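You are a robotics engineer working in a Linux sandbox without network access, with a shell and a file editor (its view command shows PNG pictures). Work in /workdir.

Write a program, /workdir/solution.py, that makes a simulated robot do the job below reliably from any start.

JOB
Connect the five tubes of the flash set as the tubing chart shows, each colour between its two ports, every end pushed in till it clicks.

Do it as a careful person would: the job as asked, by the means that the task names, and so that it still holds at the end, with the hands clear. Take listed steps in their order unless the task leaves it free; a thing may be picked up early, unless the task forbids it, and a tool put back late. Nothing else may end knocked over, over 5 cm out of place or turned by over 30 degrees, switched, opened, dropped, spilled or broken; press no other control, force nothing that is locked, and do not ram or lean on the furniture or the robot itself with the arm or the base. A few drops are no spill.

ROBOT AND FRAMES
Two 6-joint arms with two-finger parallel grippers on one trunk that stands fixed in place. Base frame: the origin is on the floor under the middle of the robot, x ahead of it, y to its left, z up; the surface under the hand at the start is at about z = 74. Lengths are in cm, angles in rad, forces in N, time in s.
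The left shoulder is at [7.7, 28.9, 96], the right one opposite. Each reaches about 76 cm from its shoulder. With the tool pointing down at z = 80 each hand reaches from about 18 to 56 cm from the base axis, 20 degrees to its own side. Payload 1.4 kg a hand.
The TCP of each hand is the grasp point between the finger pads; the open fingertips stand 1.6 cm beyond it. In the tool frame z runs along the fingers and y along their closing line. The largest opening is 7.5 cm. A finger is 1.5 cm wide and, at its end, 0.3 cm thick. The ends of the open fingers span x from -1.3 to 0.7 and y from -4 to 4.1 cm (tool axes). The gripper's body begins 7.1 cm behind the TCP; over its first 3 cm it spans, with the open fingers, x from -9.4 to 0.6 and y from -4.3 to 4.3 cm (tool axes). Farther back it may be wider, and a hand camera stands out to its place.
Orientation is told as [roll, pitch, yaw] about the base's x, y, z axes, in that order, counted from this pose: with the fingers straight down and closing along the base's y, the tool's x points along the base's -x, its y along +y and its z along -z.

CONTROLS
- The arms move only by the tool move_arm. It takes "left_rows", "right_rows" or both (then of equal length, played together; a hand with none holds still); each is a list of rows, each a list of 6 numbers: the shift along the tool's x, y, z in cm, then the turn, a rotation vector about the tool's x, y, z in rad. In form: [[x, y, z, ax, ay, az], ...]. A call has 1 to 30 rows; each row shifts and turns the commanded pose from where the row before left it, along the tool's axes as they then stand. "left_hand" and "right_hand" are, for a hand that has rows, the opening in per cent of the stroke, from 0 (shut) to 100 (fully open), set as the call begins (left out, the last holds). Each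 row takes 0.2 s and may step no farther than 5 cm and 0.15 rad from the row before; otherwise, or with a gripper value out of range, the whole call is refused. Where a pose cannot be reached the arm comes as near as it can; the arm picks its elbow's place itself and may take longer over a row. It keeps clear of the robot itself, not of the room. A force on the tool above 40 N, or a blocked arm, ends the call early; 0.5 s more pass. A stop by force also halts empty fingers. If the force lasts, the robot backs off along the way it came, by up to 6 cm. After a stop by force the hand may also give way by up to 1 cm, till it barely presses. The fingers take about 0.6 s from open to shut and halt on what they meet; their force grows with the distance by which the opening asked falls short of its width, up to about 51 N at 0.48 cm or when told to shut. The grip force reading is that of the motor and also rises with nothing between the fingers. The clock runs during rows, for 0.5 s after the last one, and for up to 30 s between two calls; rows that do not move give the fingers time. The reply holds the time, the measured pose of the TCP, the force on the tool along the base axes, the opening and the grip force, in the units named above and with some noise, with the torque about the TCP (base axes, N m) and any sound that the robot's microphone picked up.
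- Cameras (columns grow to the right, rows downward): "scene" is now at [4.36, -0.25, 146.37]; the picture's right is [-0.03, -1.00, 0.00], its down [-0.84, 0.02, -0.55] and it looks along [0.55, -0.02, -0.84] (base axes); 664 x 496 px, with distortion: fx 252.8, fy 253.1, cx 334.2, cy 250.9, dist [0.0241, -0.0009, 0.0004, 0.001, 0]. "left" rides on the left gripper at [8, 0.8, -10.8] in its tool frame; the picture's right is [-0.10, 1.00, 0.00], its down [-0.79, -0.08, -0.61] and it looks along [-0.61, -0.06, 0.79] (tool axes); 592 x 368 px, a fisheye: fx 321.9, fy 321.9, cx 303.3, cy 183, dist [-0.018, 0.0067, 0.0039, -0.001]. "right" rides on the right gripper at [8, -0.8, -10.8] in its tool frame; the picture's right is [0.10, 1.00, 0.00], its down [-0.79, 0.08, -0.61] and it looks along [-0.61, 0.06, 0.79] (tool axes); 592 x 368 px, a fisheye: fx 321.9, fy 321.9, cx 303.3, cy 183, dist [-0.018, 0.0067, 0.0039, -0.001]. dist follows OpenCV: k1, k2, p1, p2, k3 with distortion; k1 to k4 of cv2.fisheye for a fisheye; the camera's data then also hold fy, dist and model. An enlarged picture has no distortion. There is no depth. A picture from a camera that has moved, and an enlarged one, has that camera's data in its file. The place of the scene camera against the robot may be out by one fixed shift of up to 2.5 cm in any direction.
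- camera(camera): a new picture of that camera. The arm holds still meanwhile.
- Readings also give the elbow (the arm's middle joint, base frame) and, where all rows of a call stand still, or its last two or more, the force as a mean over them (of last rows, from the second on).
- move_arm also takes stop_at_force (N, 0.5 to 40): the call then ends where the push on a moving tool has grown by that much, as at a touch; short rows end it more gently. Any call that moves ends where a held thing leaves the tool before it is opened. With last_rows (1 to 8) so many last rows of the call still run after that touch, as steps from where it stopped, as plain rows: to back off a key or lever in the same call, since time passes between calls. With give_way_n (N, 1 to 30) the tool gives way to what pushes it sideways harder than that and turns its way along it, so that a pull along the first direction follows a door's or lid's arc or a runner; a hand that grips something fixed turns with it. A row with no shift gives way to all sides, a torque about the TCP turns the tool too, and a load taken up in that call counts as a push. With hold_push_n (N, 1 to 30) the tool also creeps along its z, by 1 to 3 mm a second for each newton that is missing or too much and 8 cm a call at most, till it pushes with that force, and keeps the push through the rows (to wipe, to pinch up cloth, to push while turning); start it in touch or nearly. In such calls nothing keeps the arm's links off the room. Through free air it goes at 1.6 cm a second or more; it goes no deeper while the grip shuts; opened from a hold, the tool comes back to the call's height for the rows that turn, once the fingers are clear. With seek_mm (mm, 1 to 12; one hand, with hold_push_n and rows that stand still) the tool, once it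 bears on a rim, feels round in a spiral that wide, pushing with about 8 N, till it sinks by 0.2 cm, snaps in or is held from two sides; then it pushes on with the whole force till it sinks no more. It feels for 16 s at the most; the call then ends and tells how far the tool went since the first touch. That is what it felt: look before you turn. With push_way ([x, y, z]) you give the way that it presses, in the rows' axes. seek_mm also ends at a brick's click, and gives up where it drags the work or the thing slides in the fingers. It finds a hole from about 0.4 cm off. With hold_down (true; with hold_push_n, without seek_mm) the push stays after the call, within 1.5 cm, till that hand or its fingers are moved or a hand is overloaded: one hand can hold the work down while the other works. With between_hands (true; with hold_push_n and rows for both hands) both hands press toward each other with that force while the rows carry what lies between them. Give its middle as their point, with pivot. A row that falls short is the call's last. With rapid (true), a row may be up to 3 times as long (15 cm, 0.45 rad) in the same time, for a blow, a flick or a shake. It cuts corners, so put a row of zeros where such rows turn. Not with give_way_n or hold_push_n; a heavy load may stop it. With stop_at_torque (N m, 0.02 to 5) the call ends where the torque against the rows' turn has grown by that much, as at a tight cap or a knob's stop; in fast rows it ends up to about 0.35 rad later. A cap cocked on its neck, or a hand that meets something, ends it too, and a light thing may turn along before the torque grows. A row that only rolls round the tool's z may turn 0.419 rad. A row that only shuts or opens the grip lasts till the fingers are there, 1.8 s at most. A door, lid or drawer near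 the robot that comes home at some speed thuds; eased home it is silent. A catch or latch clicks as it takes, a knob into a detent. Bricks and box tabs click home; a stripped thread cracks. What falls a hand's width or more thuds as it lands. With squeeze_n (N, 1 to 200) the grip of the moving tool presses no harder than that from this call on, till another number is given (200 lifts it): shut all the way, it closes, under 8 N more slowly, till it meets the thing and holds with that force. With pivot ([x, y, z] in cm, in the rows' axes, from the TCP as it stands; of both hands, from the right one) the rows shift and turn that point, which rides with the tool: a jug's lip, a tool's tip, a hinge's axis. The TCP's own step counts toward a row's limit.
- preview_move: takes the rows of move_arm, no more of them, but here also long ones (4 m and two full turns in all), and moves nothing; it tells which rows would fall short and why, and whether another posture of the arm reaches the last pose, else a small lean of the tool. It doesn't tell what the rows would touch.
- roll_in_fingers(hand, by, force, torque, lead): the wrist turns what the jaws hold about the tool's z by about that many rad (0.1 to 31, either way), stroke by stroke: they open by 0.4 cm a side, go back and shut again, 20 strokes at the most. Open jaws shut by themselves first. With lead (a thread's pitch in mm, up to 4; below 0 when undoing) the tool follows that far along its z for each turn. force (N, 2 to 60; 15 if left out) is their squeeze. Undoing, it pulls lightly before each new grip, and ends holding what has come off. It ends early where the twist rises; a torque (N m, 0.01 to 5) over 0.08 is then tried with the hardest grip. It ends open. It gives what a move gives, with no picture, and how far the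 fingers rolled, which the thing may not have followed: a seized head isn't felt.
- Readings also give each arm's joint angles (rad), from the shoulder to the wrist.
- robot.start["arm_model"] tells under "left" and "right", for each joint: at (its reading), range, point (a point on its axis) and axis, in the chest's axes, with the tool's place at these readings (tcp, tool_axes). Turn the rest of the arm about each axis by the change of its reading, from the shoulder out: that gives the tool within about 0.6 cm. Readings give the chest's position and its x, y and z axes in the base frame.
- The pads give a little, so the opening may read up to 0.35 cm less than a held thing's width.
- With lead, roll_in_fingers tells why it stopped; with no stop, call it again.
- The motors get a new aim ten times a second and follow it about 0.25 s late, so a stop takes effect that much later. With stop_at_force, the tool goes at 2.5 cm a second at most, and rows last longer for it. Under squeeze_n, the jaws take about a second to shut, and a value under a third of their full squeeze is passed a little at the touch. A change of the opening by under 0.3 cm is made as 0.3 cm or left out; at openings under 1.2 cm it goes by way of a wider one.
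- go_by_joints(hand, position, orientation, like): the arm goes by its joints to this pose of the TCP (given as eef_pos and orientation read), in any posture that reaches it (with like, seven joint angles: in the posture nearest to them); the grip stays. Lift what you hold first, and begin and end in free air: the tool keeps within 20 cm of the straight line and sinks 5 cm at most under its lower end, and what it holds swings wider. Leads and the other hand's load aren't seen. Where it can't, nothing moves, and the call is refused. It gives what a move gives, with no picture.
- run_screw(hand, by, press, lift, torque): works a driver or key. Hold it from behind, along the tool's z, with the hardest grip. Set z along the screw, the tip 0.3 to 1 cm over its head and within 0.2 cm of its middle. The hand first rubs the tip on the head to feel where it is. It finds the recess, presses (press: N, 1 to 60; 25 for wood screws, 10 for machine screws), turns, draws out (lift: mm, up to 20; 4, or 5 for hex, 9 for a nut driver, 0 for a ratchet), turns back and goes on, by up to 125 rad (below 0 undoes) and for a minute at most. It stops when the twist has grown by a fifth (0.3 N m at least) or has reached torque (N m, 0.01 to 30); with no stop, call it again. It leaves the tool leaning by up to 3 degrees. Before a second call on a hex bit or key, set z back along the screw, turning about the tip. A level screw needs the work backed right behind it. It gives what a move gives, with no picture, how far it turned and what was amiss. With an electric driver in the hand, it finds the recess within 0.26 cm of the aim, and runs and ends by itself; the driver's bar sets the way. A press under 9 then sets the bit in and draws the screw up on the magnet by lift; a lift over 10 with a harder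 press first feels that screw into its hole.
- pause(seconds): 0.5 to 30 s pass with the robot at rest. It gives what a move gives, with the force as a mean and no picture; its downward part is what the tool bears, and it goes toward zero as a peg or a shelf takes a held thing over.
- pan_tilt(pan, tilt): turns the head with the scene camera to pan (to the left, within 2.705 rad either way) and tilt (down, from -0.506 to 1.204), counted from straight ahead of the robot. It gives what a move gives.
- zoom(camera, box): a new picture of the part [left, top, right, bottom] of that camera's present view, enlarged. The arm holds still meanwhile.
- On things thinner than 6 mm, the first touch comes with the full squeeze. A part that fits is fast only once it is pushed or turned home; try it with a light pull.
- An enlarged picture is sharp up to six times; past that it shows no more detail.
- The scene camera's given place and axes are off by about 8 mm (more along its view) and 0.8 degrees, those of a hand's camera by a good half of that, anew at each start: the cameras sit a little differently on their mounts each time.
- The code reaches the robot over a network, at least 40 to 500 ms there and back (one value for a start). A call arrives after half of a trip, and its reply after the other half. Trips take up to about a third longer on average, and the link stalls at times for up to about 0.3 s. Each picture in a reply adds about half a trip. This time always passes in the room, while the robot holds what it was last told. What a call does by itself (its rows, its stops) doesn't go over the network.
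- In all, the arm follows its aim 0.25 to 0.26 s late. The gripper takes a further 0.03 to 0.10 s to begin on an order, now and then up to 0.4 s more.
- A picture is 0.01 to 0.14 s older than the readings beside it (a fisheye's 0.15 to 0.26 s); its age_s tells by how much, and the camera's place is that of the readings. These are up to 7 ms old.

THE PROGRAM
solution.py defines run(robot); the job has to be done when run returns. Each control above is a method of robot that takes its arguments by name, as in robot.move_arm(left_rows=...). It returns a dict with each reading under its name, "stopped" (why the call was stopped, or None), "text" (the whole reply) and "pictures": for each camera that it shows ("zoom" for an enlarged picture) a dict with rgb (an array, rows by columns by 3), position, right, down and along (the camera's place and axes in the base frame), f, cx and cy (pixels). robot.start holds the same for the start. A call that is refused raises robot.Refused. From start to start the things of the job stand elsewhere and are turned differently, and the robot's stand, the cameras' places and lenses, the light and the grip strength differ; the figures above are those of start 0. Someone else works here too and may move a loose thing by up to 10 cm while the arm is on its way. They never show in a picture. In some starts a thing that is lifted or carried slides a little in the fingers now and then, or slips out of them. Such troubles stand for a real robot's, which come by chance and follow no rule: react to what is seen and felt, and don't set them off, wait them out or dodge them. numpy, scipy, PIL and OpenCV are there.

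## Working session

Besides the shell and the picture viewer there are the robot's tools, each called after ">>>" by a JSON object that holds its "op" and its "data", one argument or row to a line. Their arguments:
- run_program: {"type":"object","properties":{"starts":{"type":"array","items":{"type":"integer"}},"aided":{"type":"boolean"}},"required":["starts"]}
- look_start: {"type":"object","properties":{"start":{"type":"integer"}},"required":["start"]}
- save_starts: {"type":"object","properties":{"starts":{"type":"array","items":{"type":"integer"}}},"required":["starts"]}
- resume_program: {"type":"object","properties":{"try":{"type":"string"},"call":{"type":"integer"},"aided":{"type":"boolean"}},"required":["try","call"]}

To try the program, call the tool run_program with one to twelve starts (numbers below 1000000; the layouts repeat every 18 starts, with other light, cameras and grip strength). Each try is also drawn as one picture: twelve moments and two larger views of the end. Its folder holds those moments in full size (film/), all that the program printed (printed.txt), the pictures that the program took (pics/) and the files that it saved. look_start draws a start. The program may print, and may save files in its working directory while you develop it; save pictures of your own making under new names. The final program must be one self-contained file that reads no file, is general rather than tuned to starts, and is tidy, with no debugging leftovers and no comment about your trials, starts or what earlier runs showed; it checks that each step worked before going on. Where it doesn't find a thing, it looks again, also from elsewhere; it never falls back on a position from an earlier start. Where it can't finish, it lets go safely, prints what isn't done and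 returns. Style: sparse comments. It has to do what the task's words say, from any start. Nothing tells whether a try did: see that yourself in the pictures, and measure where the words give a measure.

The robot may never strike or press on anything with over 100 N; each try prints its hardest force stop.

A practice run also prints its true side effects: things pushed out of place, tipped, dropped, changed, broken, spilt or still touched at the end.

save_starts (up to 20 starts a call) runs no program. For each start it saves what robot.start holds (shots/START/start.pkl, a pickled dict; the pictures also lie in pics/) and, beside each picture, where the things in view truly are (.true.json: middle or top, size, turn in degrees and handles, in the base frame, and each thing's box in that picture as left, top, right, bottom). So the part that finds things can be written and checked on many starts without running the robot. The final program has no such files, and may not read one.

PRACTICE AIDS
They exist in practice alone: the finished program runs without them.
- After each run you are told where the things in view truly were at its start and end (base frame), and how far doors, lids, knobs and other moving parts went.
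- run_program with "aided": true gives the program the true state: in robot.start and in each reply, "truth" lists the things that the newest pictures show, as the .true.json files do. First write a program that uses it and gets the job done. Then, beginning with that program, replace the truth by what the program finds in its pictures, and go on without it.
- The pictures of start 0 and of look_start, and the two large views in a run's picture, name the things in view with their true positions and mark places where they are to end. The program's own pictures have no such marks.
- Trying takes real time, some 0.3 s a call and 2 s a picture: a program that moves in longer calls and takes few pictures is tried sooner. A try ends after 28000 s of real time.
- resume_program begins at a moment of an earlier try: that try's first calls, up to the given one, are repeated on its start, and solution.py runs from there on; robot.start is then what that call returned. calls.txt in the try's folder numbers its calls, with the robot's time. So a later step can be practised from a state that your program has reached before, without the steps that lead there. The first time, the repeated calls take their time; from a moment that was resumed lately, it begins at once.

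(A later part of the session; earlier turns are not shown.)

```bash
cd /workdir && cat scene.py
```

```text
from core import *
from collections import Counter
from contextlib import suppress
from dataclasses import dataclass
from functools import partial
from scipy.sparse import coo_matrix, csgraph


def on_level(eye, points, z):
    """Where the rays from the eye through the points meet the level z."""
    rays = points - eye
    return eye + rays * ((z - eye[2]) / rays[..., 2])[..., None]


def locate_set(views):
    """The set's origin and yaw in the base frame and the camera's pose in the set's frame, or None."""
    guess = vec(50, 28, BENCH_Z)
    views = [v.at(v.R, v.t - guess) for v in views]
    rings = np.vstack([find_rings(v, (-90, 32), (-16, 20)) for v in views])
    spots = on_level(views[0].t, np.c_[0 * rings[:, 0], rings[:, :2]], PORT_Z)
    pairs = match_rings(np.c_[spots[:, 1], spots[:, 0] + PORT_Z, rings[:, 2]], 30)
    if len(pairs) < 7:
        return None
    along, origin = np.polyfit(PORT_Y[pairs[:, 0]], spots[pairs[:, 1]], 1)
    yaw = np.arctan2(-along[0], along[1])
    origin = origin - PORT_Z * Z
    back = rot(-yaw * Z)
    prior = views[0].at(back @ views[0].R, back @ (views[0].t - origin))
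    hits = on_front((spots - views[0].t) @ views[0].R, prior.R, prior.t)
    rough = pose_from_rings(prior, hits[:, 1:], pairs, (1.5, 0.015))
    R, t, _, count = fit_front([v.at(rough.R, rough.t) for v in views], prior, (1.5, 0.015))
    return (guess + views[0].t - back.T @ t, yaw, R, t) if count > 60 else None


def climb(score, start, spread, rounds=7, count=150):
    """Cross-entropy search for the highest score near start."""
    random = np.random.default_rng(0)
    best, scatter = np.array(start, float), np.diag(np.square(spread))
    for _ in range(rounds):
        trials = np.vstack([best, random.multivariate_normal(best, scatter, count)])
        values = score(trials)
        elite = trials[np.argsort(-values)[:count // 8]]
        best, scatter = elite[:5].mean(0), 0.7 * np.cov(elite.T) + 0.3 * scatter
    return best, score(best[None])[0]


CHART = {"red": ("SOLVENTS A", "PUMP A"), "blue": ("SOLVENTS B", "PUMP B"), "black": ("DETECTOR OUT", "COLLECT IN"),
         "yellow": ("PUMP OUT", "COLUMN IN"), "green": ("DETECTOR IN", "COLUMN OUT")}
LENGTHS = {"red": 32, "blue": 32, "green": 38, "yellow": 39.5, "black": 40.5}
PROUD = 0.11
HUES = {"red": 0.57, "yellow": 1.43, "green": 2.9, "blue": -2.04}
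RADIUS, BODY, NOSE, BOOT = 0.65, 1.3, 2.2, 2.3  # of a plug, from its middle


def grid(*axes):
    return np.stack(np.meshgrid(*axes, indexing="ij"), -1).reshape(-1, len(axes))


def ramp(value, low, high):
    return np.clip((value - low) / (high - low), 0, 1)


def plug_outline():
    """Spots on a plug's outline as (along, across, bulge of an end face), their normals and weights."""
    parts = []
    for side in (-1, 1):
        out = vec(0, side, 0)
        parts += [(vec(u, 0.7 * side, 0), out, 1.0) for u in np.linspace(-1.1, 1.1, 7)]
        parts += [(vec(u, r * side, 0), out, 0.7) for u, r in ((-1.9, 0.37), (-2.2, 0.31), (-2.7, 0.25), (-3.2, 0.25))]
        parts += [(vec(u, 0.25 * side, 0), out, -0.7) for u in (2.7, 3.2)]
        parts += [(vec(BODY, v * side, np.sqrt(0.49 - v * v)), X, 1.0) for v in (0.15, 0.36, 0.52)]
        parts += [(vec(-BODY, v * side, -np.sqrt(0.49 - v * v)), -X, 1.0) for v in (0.56,)]
    points, normals, weights = map(np.array, zip(*parts))
    return points, normals, weights / weights[weights > 0].sum()


OUTLINE, OUTLINE_NORMALS, OUTLINE_WEIGHTS = plug_outline()
INSIDE = grid(np.linspace(-1.1, 1.1, 6), [-0.45, -0.15, 0.15, 0.45], [0])


def spaced(line, step):
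    """Evenly spaced spots along a line, about a step apart."""
    run = np.r_[0, np.abs(np.diff(line)).cumsum()]
    return np.interp(np.linspace(0, run[-1], max(2, round(run[-1] / step) + 1)), run, line)


@dataclass
class Plug:
    centre: complex
    yaw: float
    score: float = 1.0

    def at(self, ahead):
        return self.centre + ahead * towards(self.yaw)


@dataclass
class Tube:
    colour: str
    spots: np.ndarray  # 0.5 cm apart, from the middle of one plug to that of the other
    ends: list  # each a loose Plug, the name of a port, or None where the end does not show
    covers: list  # (spot, colour) wherever another tube lies over this one

    def turned(self):
        return Tube(self.colour, self.spots[::-1], self.ends[::-1], self.covers)

    def from_loose_ends(self):
        return [tube for tube in (self, self.turned()) if not isinstance(tube.ends[0], str)]

    @property
    def anchored(self):
        return any(isinstance(end, str) for end in self.ends)

    def outline(self):
        body = flat(grid(np.linspace(-1.0, NOSE, 8), [-0.4, 0.4]))
        return np.concatenate([spaced(self.spots, 0.25), *[end.at(body) for end in self.ends if isinstance(end, Plug)]])


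class Plan:
    """The bench from above: for each colour, how surely each spot shows it."""

    SCALE = 10

    def __init__(self, views, low, high):
        self.eye, self.low = views[0].t, np.array(low, float)
        self.x, self.y = np.meshgrid(*[np.arange(a, b, 1 / self.SCALE) for a, b in zip(low, high)], indexing="ij")
        points = np.stack([self.x, self.y, np.full_like(self.x, RADIUS)], -1)
        layers = np.array([v.read(v.rgb.astype(np.float32), points) for v in views])
        seen = np.isfinite(layers).sum(0)
        rgb = (np.nan_to_num(layers).sum(0) / np.maximum(seen, 1)).astype(np.float32)
        light, seen = np.log(rgb + 10), seen[..., 0] > 0
        ahead = seen & (self.x < -0.5)
        light -= np.median(light[ahead if ahead.any() else seen], 0)
        self.plain = seen & (np.ptp(light, axis=-1) < 0.15) & (np.abs(light).max(-1) < 0.5)
        light[~seen] = 0
        ground = np.where((self.plain & ahead)[..., None], light, np.nan)[::4, ::4]
        blank = np.isnan(ground[..., 0])
        ground = ground[tuple(ndimage.distance_transform_edt(blank, return_indices=True)[1])]
        ground = ndimage.median_filter(np.nan_to_num(ground), (11, 11, 1))
        light -= cv2.resize(ground, light.shape[1::-1])
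        a, b = light[..., 0] - light[..., 1], light[..., :2].mean(-1) - light[..., 2]
        hue, chroma = np.arctan2(b, a), np.hypot(a, b)
        self.shows = {c: ramp(chroma, 0.15, 0.45) * ramp(np.abs(wrap(hue - h)), 0.5, 0.3) for c, h in HUES.items()}
        bleached = ramp(rgb[..., :2].min(-1), 220, 234) * ramp(light[..., :2].mean(-1), 0.06, 0.14) * (self.x < 3)
        self.shows["yellow"] = np.maximum(self.shows["yellow"], bleached)
        self.shows["black"] = ramp(light.max(-1), -0.06, -0.26) * ramp(chroma, 0.3, 0.15)
        self.ink = dict(self.shows, black=-1.5 * np.minimum(light.max(-1), 0))
        disc = cv2.getStructuringElement(cv2.MORPH_ELLIPSE, (11, 11))
        self.solid = dict(self.shows, black=cv2.morphologyEx(self.shows["black"], cv2.MORPH_CLOSE, disc))
        near = cv2.dilate(np.max([self.shows[c] for c in HUES], 0), np.ones((5, 5)))
        sure = dict(self.shows, black=ramp(self.ink["black"], 0.7, 1.0) * (1 - near))
        self.others = {c: np.max([sure[o] for o in sure if o != c], 0) for c in sure}
        dark = ramp(self.ink["black"], 0.35, 0.8)
        self.tubes = dict({c: self.shows[c] * (1 - dark) for c in HUES}, black=dark)

    def bench_edges(self):
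        """The x of the bench's near edge and the y of its right one."""
        rows, columns = self.plain[:, np.abs(self.y[0] + 30) < 30], self.plain[np.abs(self.x[:, 0] + 8) < 7]
        cells = [np.cumsum(share - 0.4).argmin() + 1 for share in (rows.mean(1), columns.mean(0))]
        return self.low + vec(*cells) / self.SCALE

    def read(self, image, points):
        cells = (points[..., :2] - self.low) * self.SCALE
        return np.nan_to_num(sample(image, cells[..., ::-1].reshape(-1, cells.shape[-2], 2))).reshape(cells.shape[:-1])

    def likeness(self, colour, poses, z=RADIUS):
        """How much each (x, y, yaw) looks like a level plug of this colour."""
        centre = np.c_[poses[:, :2], np.full(len(poses), z)]
        axis = np.c_[np.cos(poses[:, 2]), np.sin(poses[:, 2]), 0 * poses[:, 2]]
        sight = unit(centre - self.eye)
        across = unit(np.cross(axis, sight))
        end_on = (axis * sight).sum(1)[:, None]
        bulge = (axis - end_on * sight) * np.abs(end_on) / np.sqrt(1 - end_on**2)
        frame = np.stack([axis, across, bulge], 1)

        def at(image, spots):
            return self.read(image, on_level(self.eye, centre[:, None] + spots @ frame, RADIUS))

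        step, ink = 0.14 * OUTLINE_NORMALS, self.ink[colour]
        edges = np.tanh(2 * np.maximum(at(ink, OUTLINE - step) - at(ink, OUTLINE + step), 0))
        return 0.75 * edges @ OUTLINE_WEIGHTS + 0.25 * at(self.solid[colour], INSIDE).mean(1)

    def plugs(self, colour, allowed):
        """The likeliest plugs of a colour that have their middle on an allowed spot."""
        thick = (cv2.GaussianBlur(self.solid[colour], (0, 0), 0.4 * self.SCALE) > 0.6) & allowed
        spots = self.low + np.argwhere(thick[::2, ::2]) * 2 / self.SCALE
        if not len(spots):
            return []
        yaws = np.arange(32) * np.pi / 16
        scores = np.array([self.likeness(colour, np.c_[spots, np.full(len(spots), yaw)]) for yaw in yaws])
        best, found = scores.max(0), []
        while best.max() > 0.4 and len(found) < 6:
            k = best.argmax()
            pose, score = climb(lambda p: self.likeness(colour, p), [*spots[k], yaws[scores[:, k].argmax()]],
                                (0.15, 0.15, 0.1), 4, 100)
            found.append(Plug(flat(pose), wrap(pose[2]), score))
            offset = (spots - spots[k]) @ rot(pose[2] * Z)[:2, :2]
            best[(np.abs(offset) < (3.0, 1.0)).all(1)] = 0
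        return sorted(found, key=lambda p: -p.score)

    def trace(self, colour, allowed, start=None, end=None):
        """Spots 0.5 cm apart along a tube from start, up to end or as far as it shows."""
        own = (cv2.GaussianBlur(self.tubes[colour], (0, 0), 0.12 * self.SCALE) * allowed)[::2, ::2].ravel()
        cost = 1 / (0.02 + own**2 + 0.12 * self.others[colour][::2, ::2].ravel())
        spots = (self.x + 1j * self.y)[::2, ::2].ravel()
        cell = np.arange(len(own)).reshape(self.x[::2, ::2].shape)
        a = np.r_[cell[:-1, :-1], cell[:-1, :-1], cell[:-1, :-1], cell[1:, :-1]].ravel()
        b = np.r_[cell[1:, :-1], cell[:-1, 1:], cell[1:, 1:], cell[:-1, 1:]].ravel()
        graph = coo_matrix(((cost[a] + cost[b]) / 2 * np.abs(spots[a] - spots[b]), (a, b)), (len(own),) * 2)
        first = own.argmax() if start is None else np.abs(spots - start).argmin()
        total, before = csgraph.dijkstra(graph, False, first, return_predecessors=True)
        farthest = np.where((own > 0.6) & (total < 150), total, -1).argmax()
        path = [farthest if end is None else np.abs(spots - end).argmin()]
        while before[path[-1]] >= 0:
            path.append(before[path[-1]])
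        if len(path) < 15 or end is None and own[path[0]] < 0.6:
            return spots[:0]
        return spaced(ndimage.gaussian_filter1d(spots[path[::-1]], 1.5, mode="nearest"), 0.5)


class Layout:
    """Which ports are filled, how the tubes run, and which lies over which."""

    def __init__(self, plan, edges, believed):
        beside = ((plan.y > MODULES[0][0] + 0.6) & (plan.y < 26)) | (plan.y < MODULES[-1][1] - 0.6)
        self.bench = (plan.x > edges[0]) & (plan.y > edges[1]) & ((plan.x < -0.4) | beside)
        self.plan, self.filled, self.tubes, self.lines = plan, {}, [], {}
        for colour, ports in CHART.items():
            for port in ports:
                self.inspect(colour, port, believed)
            left_in = [port for port in ports if port in self.filled]
            if len(left_in) == 1 and all(port in believed for port in ports):
                self.filled[left_in[0]] = max(self.filled[left_in[0]], 2 * PROUD)
            self.follow(colour)
        for tube in self.tubes:
            tube.covers += self.covers(tube)

    def inspect(self, colour, port, believed):
        """Notes a plug in this port, with the farthest that it has stood out since it was last pushed."""
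        (x, y, yaw), score = climb(partial(self.plan.likeness, colour, z=PORT_Z), [-BODY - 0.1, PORTS[port], 0],
                                   (0.35, 0.1, 0.05), 6, 200)
        out, least = 0.06 - BODY - x, 0.45 if port in believed else 0.75
        if score > least and -0.4 < out < 1.1 and abs(y - PORTS[port]) < 0.45 and abs(yaw) < 0.35:
            self.filled[port] = max(out if score > 0.7 else 0.0, believed.get(port, 0.0))

    def follow(self, colour):
        plan, allowed, length = self.plan, self.bench.copy(), LENGTHS[colour] - 2 * BOOT
        ends, boots = [port for port in CHART[colour] if port in self.filled], []
        for port in ends:
            middle, boot = flat(on_level(plan.eye, stack([-BODY, -BODY - BOOT], PORTS[port], PORT_Z), RADIUS))
            allowed &= np.abs(plan.x + 1j * plan.y - middle) > 2.0
            boots.append(boot)
        for plug in plan.plugs(colour, allowed) if len(ends) < 2 else []:
            if len(ends) == 2 or plug.score < 0.6:
                break
            boot = plug.at(-BOOT)
            if (plug.score > 0.8 or not ends
                    or abs(len(plan.trace(colour, self.bench, boots[0], boot)) / 2 - length) < 4):
                ends.append(plug)
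                boots.append(boot)
        line = plan.trace(colour, self.bench, *(boots or plan.trace(colour, self.bench)[-1:]))
        line = line if len(ends) == 2 else line[:int(2 * length)]
        if len(line) < 6:
            return
        ends += [None] * (2 - len(ends))
        height, middles, run = 0.25, [], np.arange(len(line)) / 2
        for end, part, far in zip(ends, (line, line[::-1]), (run, run[::-1])):
            if isinstance(end, str):
                height = height + (PORT_Z - 0.25) * np.cos(ramp(far, 0, 11) * np.pi / 2)**2
                middles.append(complex(-BODY, PORTS[end]))
            else:
                height = height + (RADIUS - 0.25) * ramp(far, 4, 0)
                middles.append(end.centre if end else part[0] + BOOT * towards(np.angle(part[0] - part[3])))
        spots = np.r_[middles[0], flat(on_level(plan.eye, upright(line, RADIUS), height)), middles[1]]
        self.lines[colour] = line
        self.tubes.append(Tube(colour, spaced(spots, 0.5), ends, []))

    def covers(self, tube):
        noses = [[end.at(NOSE)] if isinstance(end, Plug) else [] for end in tube.ends]
        line = spaced(np.r_[noses[0], self.lines[tube.colour], noses[1]], 0.125)
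        shows = {colour: self.plan.read(self.plan.tubes[colour], upright(line, 0)) for colour in self.lines}
        for colour, other in self.lines.items():
            near = np.abs(line[:, None] - other).min(1) < 2.5
            labels, count = ndimage.label(ndimage.binary_closing(
                near & (shows[tube.colour] < 0.35) & (shows[colour] > 0.6), np.ones(7)))
            yield from ((line[labels == k + 1].mean(), colour) for k in range(count))

    def undone(self):
        return [port for port in PORTS if self.filled.get(port, np.inf) > PROUD]


def plug_edges():
    """Spots on the edges that a plug shows from behind, their directions, and the normals of the faces there."""
    a = np.arange(7) * np.pi / 3
    corner = np.c_[0 * a, np.sin(a), np.cos(a)]
    face = unit(corner[:-1] + corner[1:])
    edges = []
    for k in range(6):
        for s in np.linspace(0.1, 0.9, 5):
            spot, way = (1 - s) * corner[k] + s * corner[k + 1], corner[k + 1] - corner[k]
            edges += [(0.75 * spot + 1.18 * X, way, face[k], face[k]), (0.75 * spot - 1.18 * X, way, face[k], -X),
                      (0.66 * spot - BODY * X, way, -X, -X)]
        edges += [(0.75 * corner[k] + u * X, X, face[k - 1], face[k]) for u in (-0.7, 0, 0.7)]
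    for b in np.linspace(-1.9, 1.9, 12):
        out = vec(0, np.sin(b), np.cos(b))
        edges += [(r * out - u * X, np.cross(X, out), -X, -X) for u, r in ((BODY, 0.45), (2.22, 0.3))]
    return [np.array(part) for part in zip(*edges)]


EDGES = plug_edges()


def edge_strengths(view, blurs):
    light = cv2.GaussianBlur(np.log(view.rgb.astype(np.float32) + 12), (0, 0), 1.3)
    gx, gy = cv2.Sobel(light, -1, 1, 0), cv2.Sobel(light, -1, 0, 1)
    tensor = np.dstack([(gx * gx).sum(2), (gx * gy).sum(2), (gy * gy).sum(2)])
    power = tensor[..., :1] + tensor[..., 2:]
    return [cv2.GaussianBlur(tensor / (power + 4 * np.median(power) + 1e-6), (0, 0), blur) for blur in blurs]


def fit_held(view, centre, axes):
    """The middle and the axis of a plug seen from close behind, near the given pose, and how well they fit."""
    points, ways, *faces = EDGES
    rear = centre - BODY * axes[:, 0]
    shifts = np.array([unit(rear - view.t), axes[:, 1], axes[:, 2]])

    def place(x):
        R = axes @ Rotation.from_euler("xyz", x[:, 3:]).as_matrix()
        return rear + x[:, :3] @ shifts + BODY * R[:, :, 0], R

    def score(image, x):
        middle, R = place(x)
        spots = middle[:, None] + points @ R.transpose(0, 2, 1)
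        uv = view.project(spots)
        dx, dy = unit(view.project(spots + 0.01 * ways @ R.transpose(0, 2, 1)) - uv).transpose(2, 0, 1)
        xx, xy, yy = np.nan_to_num(sample(image, uv)).transpose(2, 0, 1)
        along = ((xx - yy) * (dy * dy - dx * dx) - 4 * xy * dx * dy) / (xx + yy + 0.5)
        eye = (view.t - middle)[:, None] @ R - points
        return (along * (np.maximum(*[(eye * face).sum(-1) for face in faces]) > 0)).sum(1) / 100

    coarse, medium, fine = [partial(score, image) for image in edge_strengths(view, (9, 4, 1.8))]
    spread, fits = vec(0.4, 0.05, 0.22, 0.2, 0.08, 0.03), []
    outline = climb(coarse, np.zeros(6), spread, 6, 300)[0]
    for pitch in np.linspace(-0.2, 0.25, 6):
        x = climb(medium, np.r_[outline[:4], pitch, 0], spread * (1, 0.5, 0.3, 0.3, 0.4, 0.5), 5, 120)[0]
        fits.append(climb(fine, x, 0.15 * spread, 5, 100))
    x, value = max(fits, key=lambda fit: fit[1])
    middle, R = place(x[None])
    return middle[0], R[0, :, 0], value
```

```bash
cd /workdir && cat plan.py
```

```text
from scene import *

TILT, STEEP, BEHIND, OPEN, LOW = 0.7, 0.2, 0.3, 2.3, 1.8
LINKS, LEFTMOST, STEP_COST = 20, 30, 3.0
AHEAD = np.eye(6)[0]


def hand_points():
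    """Points on the shut hand in the tool's frame, and the way that each goes as the fingers open."""
    levels = [-7.1, -5.4, -4.8, -3.8, -2.1, -0.9, 0.3, 1.6]
    fronts, thicknesses = [-9.5, -9.5, -7.6, -5.6, -3.6, -2.3, -1.0, -0.1], [2.3, 2.3, 1.9, 1.4, 0.9, 0.7, 0.5, 0.3]
    slices = []
    for z in np.linspace(levels[0], levels[-1], 12):
        front, thickness = np.interp(z, levels, fronts), np.interp(z, levels, thicknesses)
        slices.append(grid(np.linspace(front, TIP[0], 2 - int(0.7 * front)), [-thickness, thickness], [z]))
    fingers = np.vstack(slices)
    housing = np.vstack([grid(np.linspace(-9.5, 0.6, 4), np.linspace(-4.3, 4.3, 3), [-7.1, -10.1]),
                         grid(np.linspace(3.5, 10, 3), [-2.6, 2.6], [-10.6, -13.6])])
    return np.vstack([fingers, housing]), np.vstack([np.sign(fingers) * Y, 0 * housing])


HAND, OPENING = hand_points()


def pose_at(spots, z, yaw, tilt, lean=0.0):
    return stack(np.real(spots), np.imag(spots), z, wrap(yaw), tilt, lean)


def port_pose(port, back=0.0):
    return vec(-BODY - BEHIND - back, PORTS[port], PORT_Z - 0.5, 0, TILT, 0)


def width_at(behind):
    return np.where(behind < BODY, 2 * RADIUS, 0.5)


def at_front(spots):
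    return (spots.imag < MODULES[0][0] + 0.4) & (spots.imag > MODULES[-1][1] + 0.4)


def route(starts, ends):
    """Poses from start to end that keep off the set's front on the way."""
    paths = np.linspace(starts, ends, 12, axis=-2)
    paths[..., 1:-1, 0] = np.minimum(paths[..., 1:-1, 0], -5.5)
    return paths


def drag(shapes, behind, paths, anchored, gripped=True):
    """Where tubes slide, step by step, as a point behind the first plug of each is carried along its path.

    A tube is a chain of links with springy, sticky joints, and rubs on the bench."""
    behind = np.broadcast_to(behind, len(shapes))[:, None]
    link = np.abs(np.diff(shapes)).mean(1, keepdims=True)
    arc = link * np.arange(LINKS + 1)
    lever = np.clip(np.c_[arc, behind][:, :, None] - arc[:, None, :-1], 0, link[:, None])
    lever = lever[:, :-1] - lever[:, -1:]
    held = np.arange(LINKS) == np.clip(behind // link, 0, LINKS - 1)
    clamp = 1e4 * held * gripped + 1e4 * anchored * np.eye(LINKS)[-1]
    weight, stiff = link * np.r_[12, np.ones(LINKS - 1), 12], np.r_[100, np.ones(LINKS - 3), 100]
    spring, joints = 1140 * stiff / link, np.diff(np.eye(LINKS), axis=0)
    angles = first = before = np.unwrap(np.angle(np.diff(shapes)))
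    course = [shapes]
    for pose in paths.transpose(1, 0, 2)[1:]:
        aim = first + held * (pose[:, 3:4] - paths[:, 0, 3:4])
        before, angles = angles, 1.5 * angles - 0.5 * before
        for _ in range(3):
            ways = towards(angles)
            slip = flat(pose)[:, None] + np.einsum("bij,bj->bi", lever, ways) - course[-1]
            rub = weight / (np.abs(slip) + 0.003) + 300 * anchored * np.eye(LINKS + 1)[-1]
            bend = np.diff(angles - before)
            stick = 68 * stiff / (np.abs(bend) + 0.004)
            curve = ((lever.transpose(0, 2, 1) * rub[:, None]) @ lever * np.cos(angles[:, None] - angles[:, :, None])
                     + (joints.T * (stick + spring)[:, None]) @ joints + clamp[:, None] * np.eye(LINKS))
            slope = ((np.einsum("bi,bij->bj", rub * slip, lever) / ways).imag + clamp * (angles - aim)
                     + (stick * bend + spring * np.diff(angles)) @ joints)
            angles = angles - np.clip(np.linalg.solve(curve, slope[..., None])[..., 0], -0.4, 0.4)
        course.append(flat(pose)[:, None] + np.einsum("bij,bj->bi", lever, towards(angles)))
    return np.array(course)


def released(shapes, anchored):
    """The shapes that tubes spring back to when the hand lets go."""
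    far_ends = np.repeat(pose_at(shapes[:, -1:], 0, 0, 0), 5, 1)
    return drag(shapes[:, ::-1], 0, far_ends, False, anchored)[-1, :, ::-1]


def burial(colour, spots):
    """How badly a tube would be caught under this colour's finished arc: worst where that lies low, and at the set."""
    left, right = [PORTS[port] for port in CHART[colour]]
    radius = (left - right) / 2
    legs = (LENGTHS[colour] - np.pi * radius) / 2 + 1
    on_arc = np.abs(np.hypot(np.minimum(spots.real + legs, 0), spots.imag - right - radius) - radius) < 1.3
    return (on_arc * (1.5 + 10 * ramp(spots.real, -8, -14)**2 + 4 * ramp(spots.real, -3.5, -2))).max()


@dataclass
class Step:
    """The hand takes a tube so far behind a plug's middle, where it heads towards yaw, and follows the path."""
    cost: float
    kind: str
    arm: Arm
    colour: str
    port: str
    behind: float
    yaw: float
    path: np.ndarray
    guessed: bool = False  # the plug has not been seen yet


class Planner:
    """Knows the room that the hands have, and picks the next step."""

    def __init__(self, arms, edges):
        self.arms, self.edges = arms, edges
        self.layout, self.tries, self.misses = None, Counter(), []
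        self.random = np.random.default_rng(0)

    def inside(self, spots):
        """How far spots are from the bench's edges."""
        return np.min([spots.real - self.edges[0], spots.imag - self.edges[1], LEFTMOST - spots.imag], 0)

    def room(self, poses, gap, bulk=0.9):
        """The least distance from the set, the plugs in it and what stands near, as the hand comes down to a pose."""
        p, R = frame(poses)
        x, y, z = np.moveaxis(p[..., None] + R @ (HAND + gap / 2 * OPENING).T, -2, 0)
        beside = np.maximum(y - MODULES[0][0], MODULES[-1][1] - y)
        housing = np.maximum(np.maximum(-x, z - SET_TOP), beside)
        nook = np.minimum(np.minimum(beside, 27 - y), np.maximum(10 - x, 16 - y))
        apart = np.minimum(housing, np.maximum(2.5 - x, nook) + 2 * (z > 12))
        over = np.minimum(x + 4.5, 0)**2 + np.maximum(z - PORT_Z, 0)**2
        for port in self.layout.filled:
            apart = np.minimum(apart, np.sqrt(over + (y - PORTS[port])**2) - bulk)
        return apart.min(-1)

    def fits(self, arm, poses, gap):
        return arm.reaches(poses) & arm.reaches(raised(poses, CLEAR), 0.04) & (self.room(poses, gap) > 0.35)

    def lifted(self, arm, paths, heights=(4.5, 6.5, 9)):
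        """Each path at the lowest height that the hand can follow it at, and whether there is one."""
        paths, left = paths.copy(), np.abs(paths[:, -1, 3] - paths[:, 0, 3]) < 2.2
        found = np.zeros(len(paths), bool)
        for z in heights:
            if left.any():
                paths[left, :, 2] = z
                inner = paths[left, 1:-1]
                found[left] = (arm.reaches(inner, 0.03) & (self.room(inner, 1.4) > 0.5)).all(1)
                left &= ~found
        return paths, found

    def serving(self, port):
        """The arms that can push a plug into this port, each with a small cost for how far it has to stretch."""
        return [(arm, 0.02 * abs(PORTS[port] - arm.side * 30 + arm.rig.calibration.x[1])) for arm in self.arms
                if arm.reaches(port_pose(port, -1.2)) and arm.reaches(raised(port_pose(port), CLEAR), 0.04)]

    def seatings(self):
        """Pushes on plugs that are in their ports but not home."""
        for colour, ports in CHART.items():
            for port in ports:
                out = self.layout.filled.get(port, 0)
                if out > PROUD and self.tries["seat", port] < 3:
                    for arm, stretch in self.serving(port):
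                        cost = stretch + (-999 if out > 0.35 else 999)
                        yield Step(cost, "seat", arm, colour, port, BEHIND, 0, port_pose(port, out)[None])

    def urgency(self, tube, unfinished):
        """A tube waits for those that lie on it. One that is begun, near the edge or wholly under the ports
        goes first, then one that will bury few others."""
        below = sum(burial(tube.colour, other.spots) for other in unfinished if other is not tube)
        above = {colour for _, colour in tube.covers} & {other.colour for other in unfinished}
        ends = tube.spots[[0, -1]]
        at_edge = ramp(self.inside(ends).min(), 3.5, 1.5)
        under_ports = (ramp(ends.real, -4, -2.5) * at_front(ends)).min()
        return (15 if tube.anchored else 16 * under_ports - below) + 25 * at_edge - 40 * len(above)

    def attempt(self, step):
        """What counts as trying the same thing again."""
        if step.kind in ("connect", "seat"):
            return step.kind, step.port
        return "move", step.colour, any(port in self.layout.filled for port in CHART[step.colour])

    def choose(self):
        unfinished = [tube for tube in self.layout.tubes if tube.from_loose_ends()]
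        best = min(self.seatings(), key=lambda step: step.cost, default=None)
        for tube in sorted(unfinished, key=lambda tube: -self.urgency(tube, unfinished)):
            urgency = 2 * self.urgency(tube, unfinished)
            step = Options(self, tube).best(best.cost + urgency if best else np.inf)
            if step:
                print(f" {tube.colour[:3]}:{step.kind[:4]} {step.cost:.1f}-{urgency:.0f}", end="")  # DBG
                step.cost -= urgency
                best = step
        if best:
            self.tries[self.attempt(best)] += 1
        return best


class End:
    """A tube as seen from a loose end, with the port for that end first."""

    def __init__(self, tube, ports, at_edge):
        self.tube, self.ports, self.plug = tube, ports, tube.ends[0]
        self.length = np.abs(np.diff(tube.spots)).sum()
        self.shape = self.spots(np.linspace(0, self.length, LINKS + 1))
        self.hanging = not self.plug and at_edge
        self.guessed = not self.plug and not at_edge and self.length > LENGTHS[tube.colour] - 4
        if self.guessed:
            self.plug = Plug(self.shape[0], np.angle(self.shape[0] - self.shape[1]), 0)

    def spots(self, behind):
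        return np.interp(behind, np.linspace(0, self.length, len(self.tube.spots)), self.tube.spots)

    def slack(self, behind, paths):
        """How much longer the tube is than the straight way from the hand to the far plug, if that is in its port."""
        boot = upright(self.shape[-1] - BOOT, PORT_Z)
        return self.length - BOOT - behind[:, None] - np.linalg.norm(paths[..., :3] - boot, axis=-1)

    def holds(self, on_plug, reach):
        """Places to take the tube by: how far behind the plug's middle, the spots, and the headings there."""
        behind = np.arange(BOOT + 1, min(reach, self.length - (11 if self.tube.anchored else 3)))
        spots, yaws = self.spots(behind), np.angle(self.spots(behind - 0.8) - self.spots(behind + 0.8))
        if not self.plug:
            return behind, spots, yaws
        on_plug = np.array(on_plug, float)
        return np.r_[on_plug, behind], np.r_[self.plug.at(-on_plug), spots], np.r_[0 * on_plug + self.plug.yaw, yaws]


class Options:
    """Weighs what can be done with one tube, by its own cost and by how it leaves the tube lying."""

    def __init__(self, planner, tube):
        self.planner, self.colour, self.anchored = planner, tube.colour, tube.anchored
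        others = {other.colour: other for other in planner.layout.tubes if other is not tube}
        self.others = cKDTree(upright(np.concatenate([[99], *[other.outline() for other in others.values()]]), 0))
        self.covers = np.full((1, 17), 99j)
        for spot, colour in tube.covers:
            line = others[colour].spots
            around = np.abs(line - spot).argmin() + np.arange(-16, 17, 2)
            self.covers = np.vstack([self.covers, line.take(around, mode="clip")])
        self.ends = []
        for side in tube.from_loose_ends():
            left = side.ends[1] == CHART[self.colour][1] if self.anchored else side.spots[0].imag > side.spots[-1].imag
            self.ends.append(End(side, CHART[self.colour][::1 if left else -1], planner.inside(side.spots[0]) < 1.5))
        self.dithering = 1.5 * planner.tries["move", self.colour, self.anchored]

    def taken(self, spots, within=0.45):
        """How surely each spot lies on another tube."""
        return ramp(self.others.query(upright(spots, 0))[0], within, 0.15)

    def crowding(self, spots, yaws, behind, within=0.45):
        """The cost of other tubes under the fingers or, worse, between them, and of having missed there before."""
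        lengthwise, sideways = np.linspace(-0.8, 0.8, 5)[:, None], vec(0.1, 0.45, 0.8)
        half, ways = width_at(behind)[..., None, None] / 2, towards(yaws)[:, None, None]
        cost = 4.0 * (np.abs(spots[:, None] - np.array(self.planner.misses)) < 2.5).sum(1)
        for strip in (half + sideways, -half - sideways, 0.25 * (sideways - 0.45)):
            share = self.taken(spots[:, None, None] + ways * (lengthwise + 1j * strip), within).max(2).mean(1)
            cost += 10 * share + 22 * share**3
        return cost

    def snagging(self, shapes, behind, starts, ends):
        """The cost of lifting a tube that lies on this one with its plug, or of doubling back round one."""
        nosed = np.c_[shapes[:, 0] + BODY * towards(np.angle(shapes[:, 0] - shapes[:, 1])), shapes]
        apart = np.abs(nosed[..., None, None] - self.covers).min(1)
        crossings = self.covers[np.arange(len(self.covers)), apart.argmin(-1)]
        out, back = starts[:, None] - crossings, np.reshape(ends, (-1, 1)) - crossings
        lifting = ramp(np.abs(out), 3.6, 2.4) * (np.reshape(behind, (-1, 1)) < BODY)
        doubling = ramp((back * towards(-np.angle(out))).real, -1, -15)
        return (ramp(apart.min(-1), 1.8, 1.2) * (0.5 + 12 * lifting + 8 * doubling)).sum(1)

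    def hazard(self, course, paths):
        """The cost of coming near the bench's edges, of running into the set or other tubes, and of sharp bends."""
        doubt = 0.05 + 0.1 * (self.covers[:, 8].real < -11).any()
        inside = self.planner.inside(course) - np.minimum(doubt * np.abs(course - course[0]), 2.5)
        short = np.maximum(np.r_[4.5, np.full(LINKS - 1, 2), 4.5] - inside, 0).max(2)
        jam = np.clip(course.real + 1, 0, None) * at_front(course)
        bends = np.abs(np.diff(np.unwrap(np.angle(np.diff(course)))))
        kink = (bends - np.maximum(bends[0].max(-1, keepdims=True), 0.42)).clip(0).max((0, 2))
        slides = np.diff(course, axis=0) * towards(-np.angle(np.gradient(course[1:], axis=2)))
        slides *= ramp(np.abs(course - flat(paths).T[..., None])[1:], 4, 9)
        sweeps = np.abs(slides.imag)
        rams = 2 * np.maximum(slides.real[..., [0, -1]] * (-1, 1), 0)
        sweeps[..., [0, -1]] = 2 * sweeps[..., [0, -1]] + rams
        rubbing = 0.3 * (sweeps * self.taken(course[1:], 1.1)).sum((0, 2)) + 0.1 * rams.sum((0, 2))
        return 0.4 * (short.max(0)**2 + short[-1]**2) + 1.2 * jam.max((0, 2)) + 25 * kink + rubbing

    @staticmethod
    def turn_left(shapes, ports, anchored):
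        """How far the first plug has to be turned to point at its port, with the tube in a plain arc."""
        angles = np.unwrap(np.angle(np.diff(shapes)))
        if anchored:
            return np.abs(angles[:, -1] - angles[:, 0] - np.pi * np.sign(PORTS[ports[0]] - PORTS[ports[1]]))
        return np.abs(wrap(angles[:, 0] + np.pi))

    def sequel(self, shapes, ports):
        """The cost of what becomes of the rest of the tube as its first end is connected."""
        starts = pose_at(shapes[:, 0], 0, np.angle(shapes[:, 0] - shapes[:, 1]), TILT)
        home = np.broadcast_to(port_pose(ports[0], -BEHIND), (len(shapes), 1, 6))
        paths = np.hstack([route(starts, home[:, 0] - 4 * AHEAD), home - 2 * AHEAD, home])
        course = drag(shapes, 0, paths, False)
        return self.hazard(course, paths) + self.outlook(course[-1, :, ::-1], ports[::-1], True)

    def outlook(self, shapes, ports, anchored):
        """The likely cost of finishing the tube from these shapes, with or without moving it first."""
        offset = shapes.imag.mean(1) - (PORTS[ports[0]] + PORTS[ports[1]]) / 2
        later = STEP_COST * (2 - anchored) + 4 + self.dithering + 0.15 * np.abs(offset)
        sides, costs = [(shapes, ports), (shapes[:, ::-1], ports[::-1])][:2 - anchored], []
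        for side, (port, other) in sides:
            spots, yaws = side[:, 0], np.angle(side[:, 0] - side[:, 1])
            turn = self.turn_left(side, (port, other), anchored)
            trouble = (0.5 * self.crowding(spots, yaws, np.array(BEHIND), 1.0)
                       + self.snagging(side, BEHIND, spots, complex(-5, PORTS[port])))
            leading = 1 if anchored else 0.2 + 0.7 * ramp(offset * np.sign(PORTS[other] - PORTS[port]), -10, 10)
            later = later + leading * (0.7 * trouble + turn + 16 * ramp(spots.real, -5, -0.7))
            near = pose_at(spots[:, None] + vec(0.6, 0, 0), 0, yaws[:, None] + vec(0, -0.22, 0.22), TILT)
            shares = [self.planner.fits(arm, near, OPEN).mean(1) for arm, _ in self.planner.serving(port)]
            fits = np.max([0 * turn, *shares], 0)
            costs.append(trouble + 9 * (1 - fits)**2 + 99 * (fits == 0) + 40 * ramp(turn, 1.9, 2.5))
        for (side, its_ports), cost in zip(sides, costs):
            worth = cost < later
            if worth.any() and not anchored:
                cost[worth] += self.sequel(side[worth], its_ports)
            later = np.minimum(later, cost)
        return later

    def aftermath(self, end, behind, paths):
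        """The cost of dragging the tube along each path and leaving it there; more if nothing is gained."""
        shapes = np.tile(end.shape, (len(paths), 1))
        course = drag(shapes, behind, paths, self.anchored)
        course[-1] = released(course[-1], self.anchored)
        before, *after = self.outlook(np.vstack([end.shape, course[-1]]), end.ports, self.anchored)
        slack = end.slack(behind, paths)
        tugging = self.anchored * (np.minimum(slack[:, :1], 2.5) - slack).max(1).clip(0)
        return (self.hazard(course, paths) + self.snagging(shapes, behind, *flat(paths[:, [0, -1]]).T)
                + 40 * tugging + after + 8 * ramp(after - before, -5, 0))

    def connections(self, end):
        if not end.plug:
            return
        port, shape = end.ports[0], end.shape[None]
        behind, spots, yaws = end.holds((0, BEHIND, 0.7), 0)
        costs = (self.crowding(spots, yaws, behind) + vec(2, 0, 0.4) + 3 * (1 - end.plug.score)
                 + self.snagging(shape, behind, spots, complex(-5, PORTS[port]))
                 + 45 * ramp(self.turn_left(shape, end.ports, self.anchored), 2.2, 3.0)
                 + (0 if self.anchored else self.sequel(shape, end.ports)))
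        starts = pose_at(spots, 0, yaws, TILT)
        for arm, stretch in self.planner.serving(port):
            paths, found = self.planner.lifted(arm, route(starts, port_pose(port, 4)))
            for k in np.flatnonzero(found & self.planner.fits(arm, starts, OPEN)):
                yield Step(costs[k] + stretch, "connect", arm, self.colour, port, behind[k], yaws[k], paths[k])

    def grasps(self, arm, end, count):
        """A random draw of ways to take the tube steeply from above, the good ones more often."""
        behind, spots, yaws = end.holds((-0.4, BEHIND, 0.8), end.length / 2 + 8 * self.anchored)
        costs = self.crowding(spots, yaws, behind) + 1.5 * (behind > BODY) + 9 * (self.planner.inside(spots) < 1.3)
        k, flip, leaning = grid(range(len(behind)), [0, 1], [0, 1]).astype(int).T
        hand_yaws = yaws[k] + np.pi * flip
        poses = pose_at(spots[k], 0, hand_yaws, STEEP, -0.2 * leaning * np.sign(np.sin(hand_yaws)))
        fits = np.where(behind[k] < BODY, *[self.planner.fits(arm, poses, gap) for gap in (OPEN, 1.5)])
        fits[1::2] &= ~fits[::2]
        costs = costs[k] + 0.4 * leaning
        odds = fits * np.exp(-costs / 3) / (1 + 2 * np.maximum(behind[k] - 1, 0)**0.5)
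        draw = self.planner.random.choice(len(k), count, p=odds / odds.sum()) if fits.any() else []
        return costs[draw], behind[k][draw], yaws[k][draw], poses[draw]

    def moves(self, end):
        """The best of many random moves. A tube kinks where it is held, so only a plug is carried far."""
        random = self.planner.random
        for arm in self.planner.arms:
            costs, behind, yaws, starts = self.grasps(arm, end, 600)
            spots, n, by_tube = flat(starts), len(starts), behind > BODY
            near = random.uniform(2.5, np.where(by_tube, 9, 14)) * towards(random.uniform(-np.pi, np.pi, n))
            far = random.uniform(-14, -6, n) + 1j * (spots.imag + random.normal(0, 25, n)) - spots
            shifts = np.where(by_tube | (random.random(n) < 0.4), near, far)
            twists = random.normal(0, np.where(by_tube, 0.25, 0.7))
            ends = pose_at(spots + shifts, 0, starts[:, 3] + twists, STEEP)
            sideways = np.abs((shifts * towards(-yaws)).imag)
            costs = (STEP_COST + costs + 0.02 * np.abs(shifts) + 0.4 * np.abs(twists)
                     + by_tube * (0.15 * np.abs(shifts) + 0.1 * sideways**2 + 2 * np.abs(twists)))
            keep = (self.planner.inside(flat(ends)) > 3) & (ends[:, 0] < -3) & (np.abs(shifts) > 2.5)
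            keep = np.flatnonzero(keep & self.planner.fits(arm, ends, OPEN))
            paths, found = self.planner.lifted(arm, route(starts[keep], ends[keep]))
            low, clear = self.planner.lifted(arm, paths, [LOW])
            track = np.linspace(spots[keep], flat(ends[keep]), 40).T
            in_the_way = self.taken(track, 1.6) * (np.abs(track - track[:, :1]) > 1)
            clear &= ~(in_the_way * ((track.real > -10) | ~by_tube[keep, None])).any(1)
            paths[clear] = low[clear]
            costs[keep] += 3 * (by_tube[keep] & ~clear)
            keep, paths = keep[found | clear], paths[found | clear]
            if len(keep):
                costs = costs[keep] + self.aftermath(end, behind[keep], paths)
                k = costs.argmin()
                yield Step(costs[k], "move", arm, self.colour, end.ports[0], behind[keep][k], yaws[keep][k], paths[k])

    def rakes(self, end):
        """Strokes of the shut fingers that draw the tube away from the set's front."""
        behind, spots, yaws = end.holds((), end.length / 2 + 8 * self.anchored)
        k, side, stop = grid(np.flatnonzero(spots.real > -3.2), [-1, 1], [-3, -4.5, -6]).T
        k = k.astype(int)
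        starts = stack(np.minimum(spots.real[k] + 1.1, -0.45), spots.imag[k], 0, side * np.pi / 2, 0.1, -side * 0.4)
        paths = np.linspace(starts, np.c_[stop, starts[:, 1:]], 6, axis=1)
        for arm in self.planner.arms if len(k) else []:
            fits = ((self.planner.room(paths, 0, 1.5) > 0.1) & arm.reaches(paths)).all(1)
            fits &= arm.reaches(raised(starts, CLEAR)) & (stop < starts[:, 0] - 2)
            if fits.any():
                i, strokes = k[fits], paths[fits]
                dragged = strokes - (strokes[:, :1] - pose_at(spots[i, None], 0, 0, 0)) * AHEAD
                costs = (STEP_COST + 1.5 + 3 * np.maximum(spots.real[i] + 1.5, 0)
                         + 8 * self.taken(flat(dragged), 1.0).max(1) + self.aftermath(end, behind[i], dragged))
                j = costs.argmin()
                yield Step(costs[j], "rake", arm, self.colour, end.ports[0], behind[i][j], yaws[i][j], strokes[j])

    def hauls(self, end):
        """Lifts an end that hangs over the edge back onto the bench, and lays the tube down in a quarter circle."""
        planner, random, unseen = self.planner, self.planner.random, max(LENGTHS[self.colour] - end.length, 0)
        for arm in planner.arms:
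            costs, behind, yaws, starts = self.grasps(arm, end, 1500)
            n, free, radius = len(starts), behind + unseen, (end.length - behind - BOOT) * 2 / np.pi
            side = random.choice([-1, 1], n)
            headings = side * random.uniform(1.1, 1.5, n)
            tops = random.uniform(-11, -5, n) + 1j * (starts[:, 1] + side * random.uniform(0, 9, n))
            tops = pose_at(tops, free * random.uniform(0.6, 1.0, n), starts[:, 3] + wrap(headings - yaws), STEEP)
            ends = end.shape[-1] - BOOT + radius * (1j * side - 0.85) if self.anchored else flat(tops)
            ends, lifts = pose_at(ends, LOW, tops[:, 3], STEEP), (starts + tops) / 2
            paths = np.linspace([raised(starts, LOW), lifts, tops], [lifts, tops, ends], 4, False).transpose(2, 1, 0, 3)
            paths = np.hstack([paths.reshape(n, 12, 6), ends[:, None]])
            fits = (arm.reaches(paths, 0.03) & (planner.room(paths, 1.5) > 0.35)).all(1)
            fits &= planner.fits(arm, ends, OPEN) & (np.abs(tops - starts)[:, 3] < 2.2)
            if self.anchored:
                fits &= end.slack(behind, paths)[:, 2:].min(1) > 2
            plugs, drawn = flat(ends) + free * towards(headings), np.hypot(planner.inside(flat(tops)), tops[:, 2])
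            costs = (costs + 0.4 * behind + 2 * np.maximum(free + 4 - drawn, 0)
                     + np.maximum(6 - planner.inside(plugs), 0)**2 + 2 * np.maximum(plugs.real + 4, 0)
                     + 0.2 * np.abs(plugs.imag - PORTS[end.ports[0]])
                     + 15 * self.anchored * (side * (PORTS[end.ports[0]] - PORTS[end.ports[1]]) < 0))
            if fits.any():
                k = np.where(fits, costs, np.inf).argmin()
                yield Step(costs[k], "move", arm, self.colour, end.ports[0], behind[k], yaws[k], paths[k])

    def best(self, limit):
        """The cheapest step that costs less than the limit; what was tried before costs more."""
        hanging = [end for end in self.ends if end.hanging]
        offers = [(0, self.connections), (STEP_COST, self.moves), (STEP_COST + 1.5, self.rakes)]
        best = None
        for least, offer in [(0, self.hauls)] if hanging else offers:
            for end in hanging or self.ends:
                for step in offer(end) if least < limit else []:
                    step.guessed = end.guessed and step.behind < BODY
                    step.cost += 1.5 * self.planner.tries[self.planner.attempt(step)] + 2 * step.guessed
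                    if step.cost < limit:
                        best, limit = step, step.cost
        return best
```

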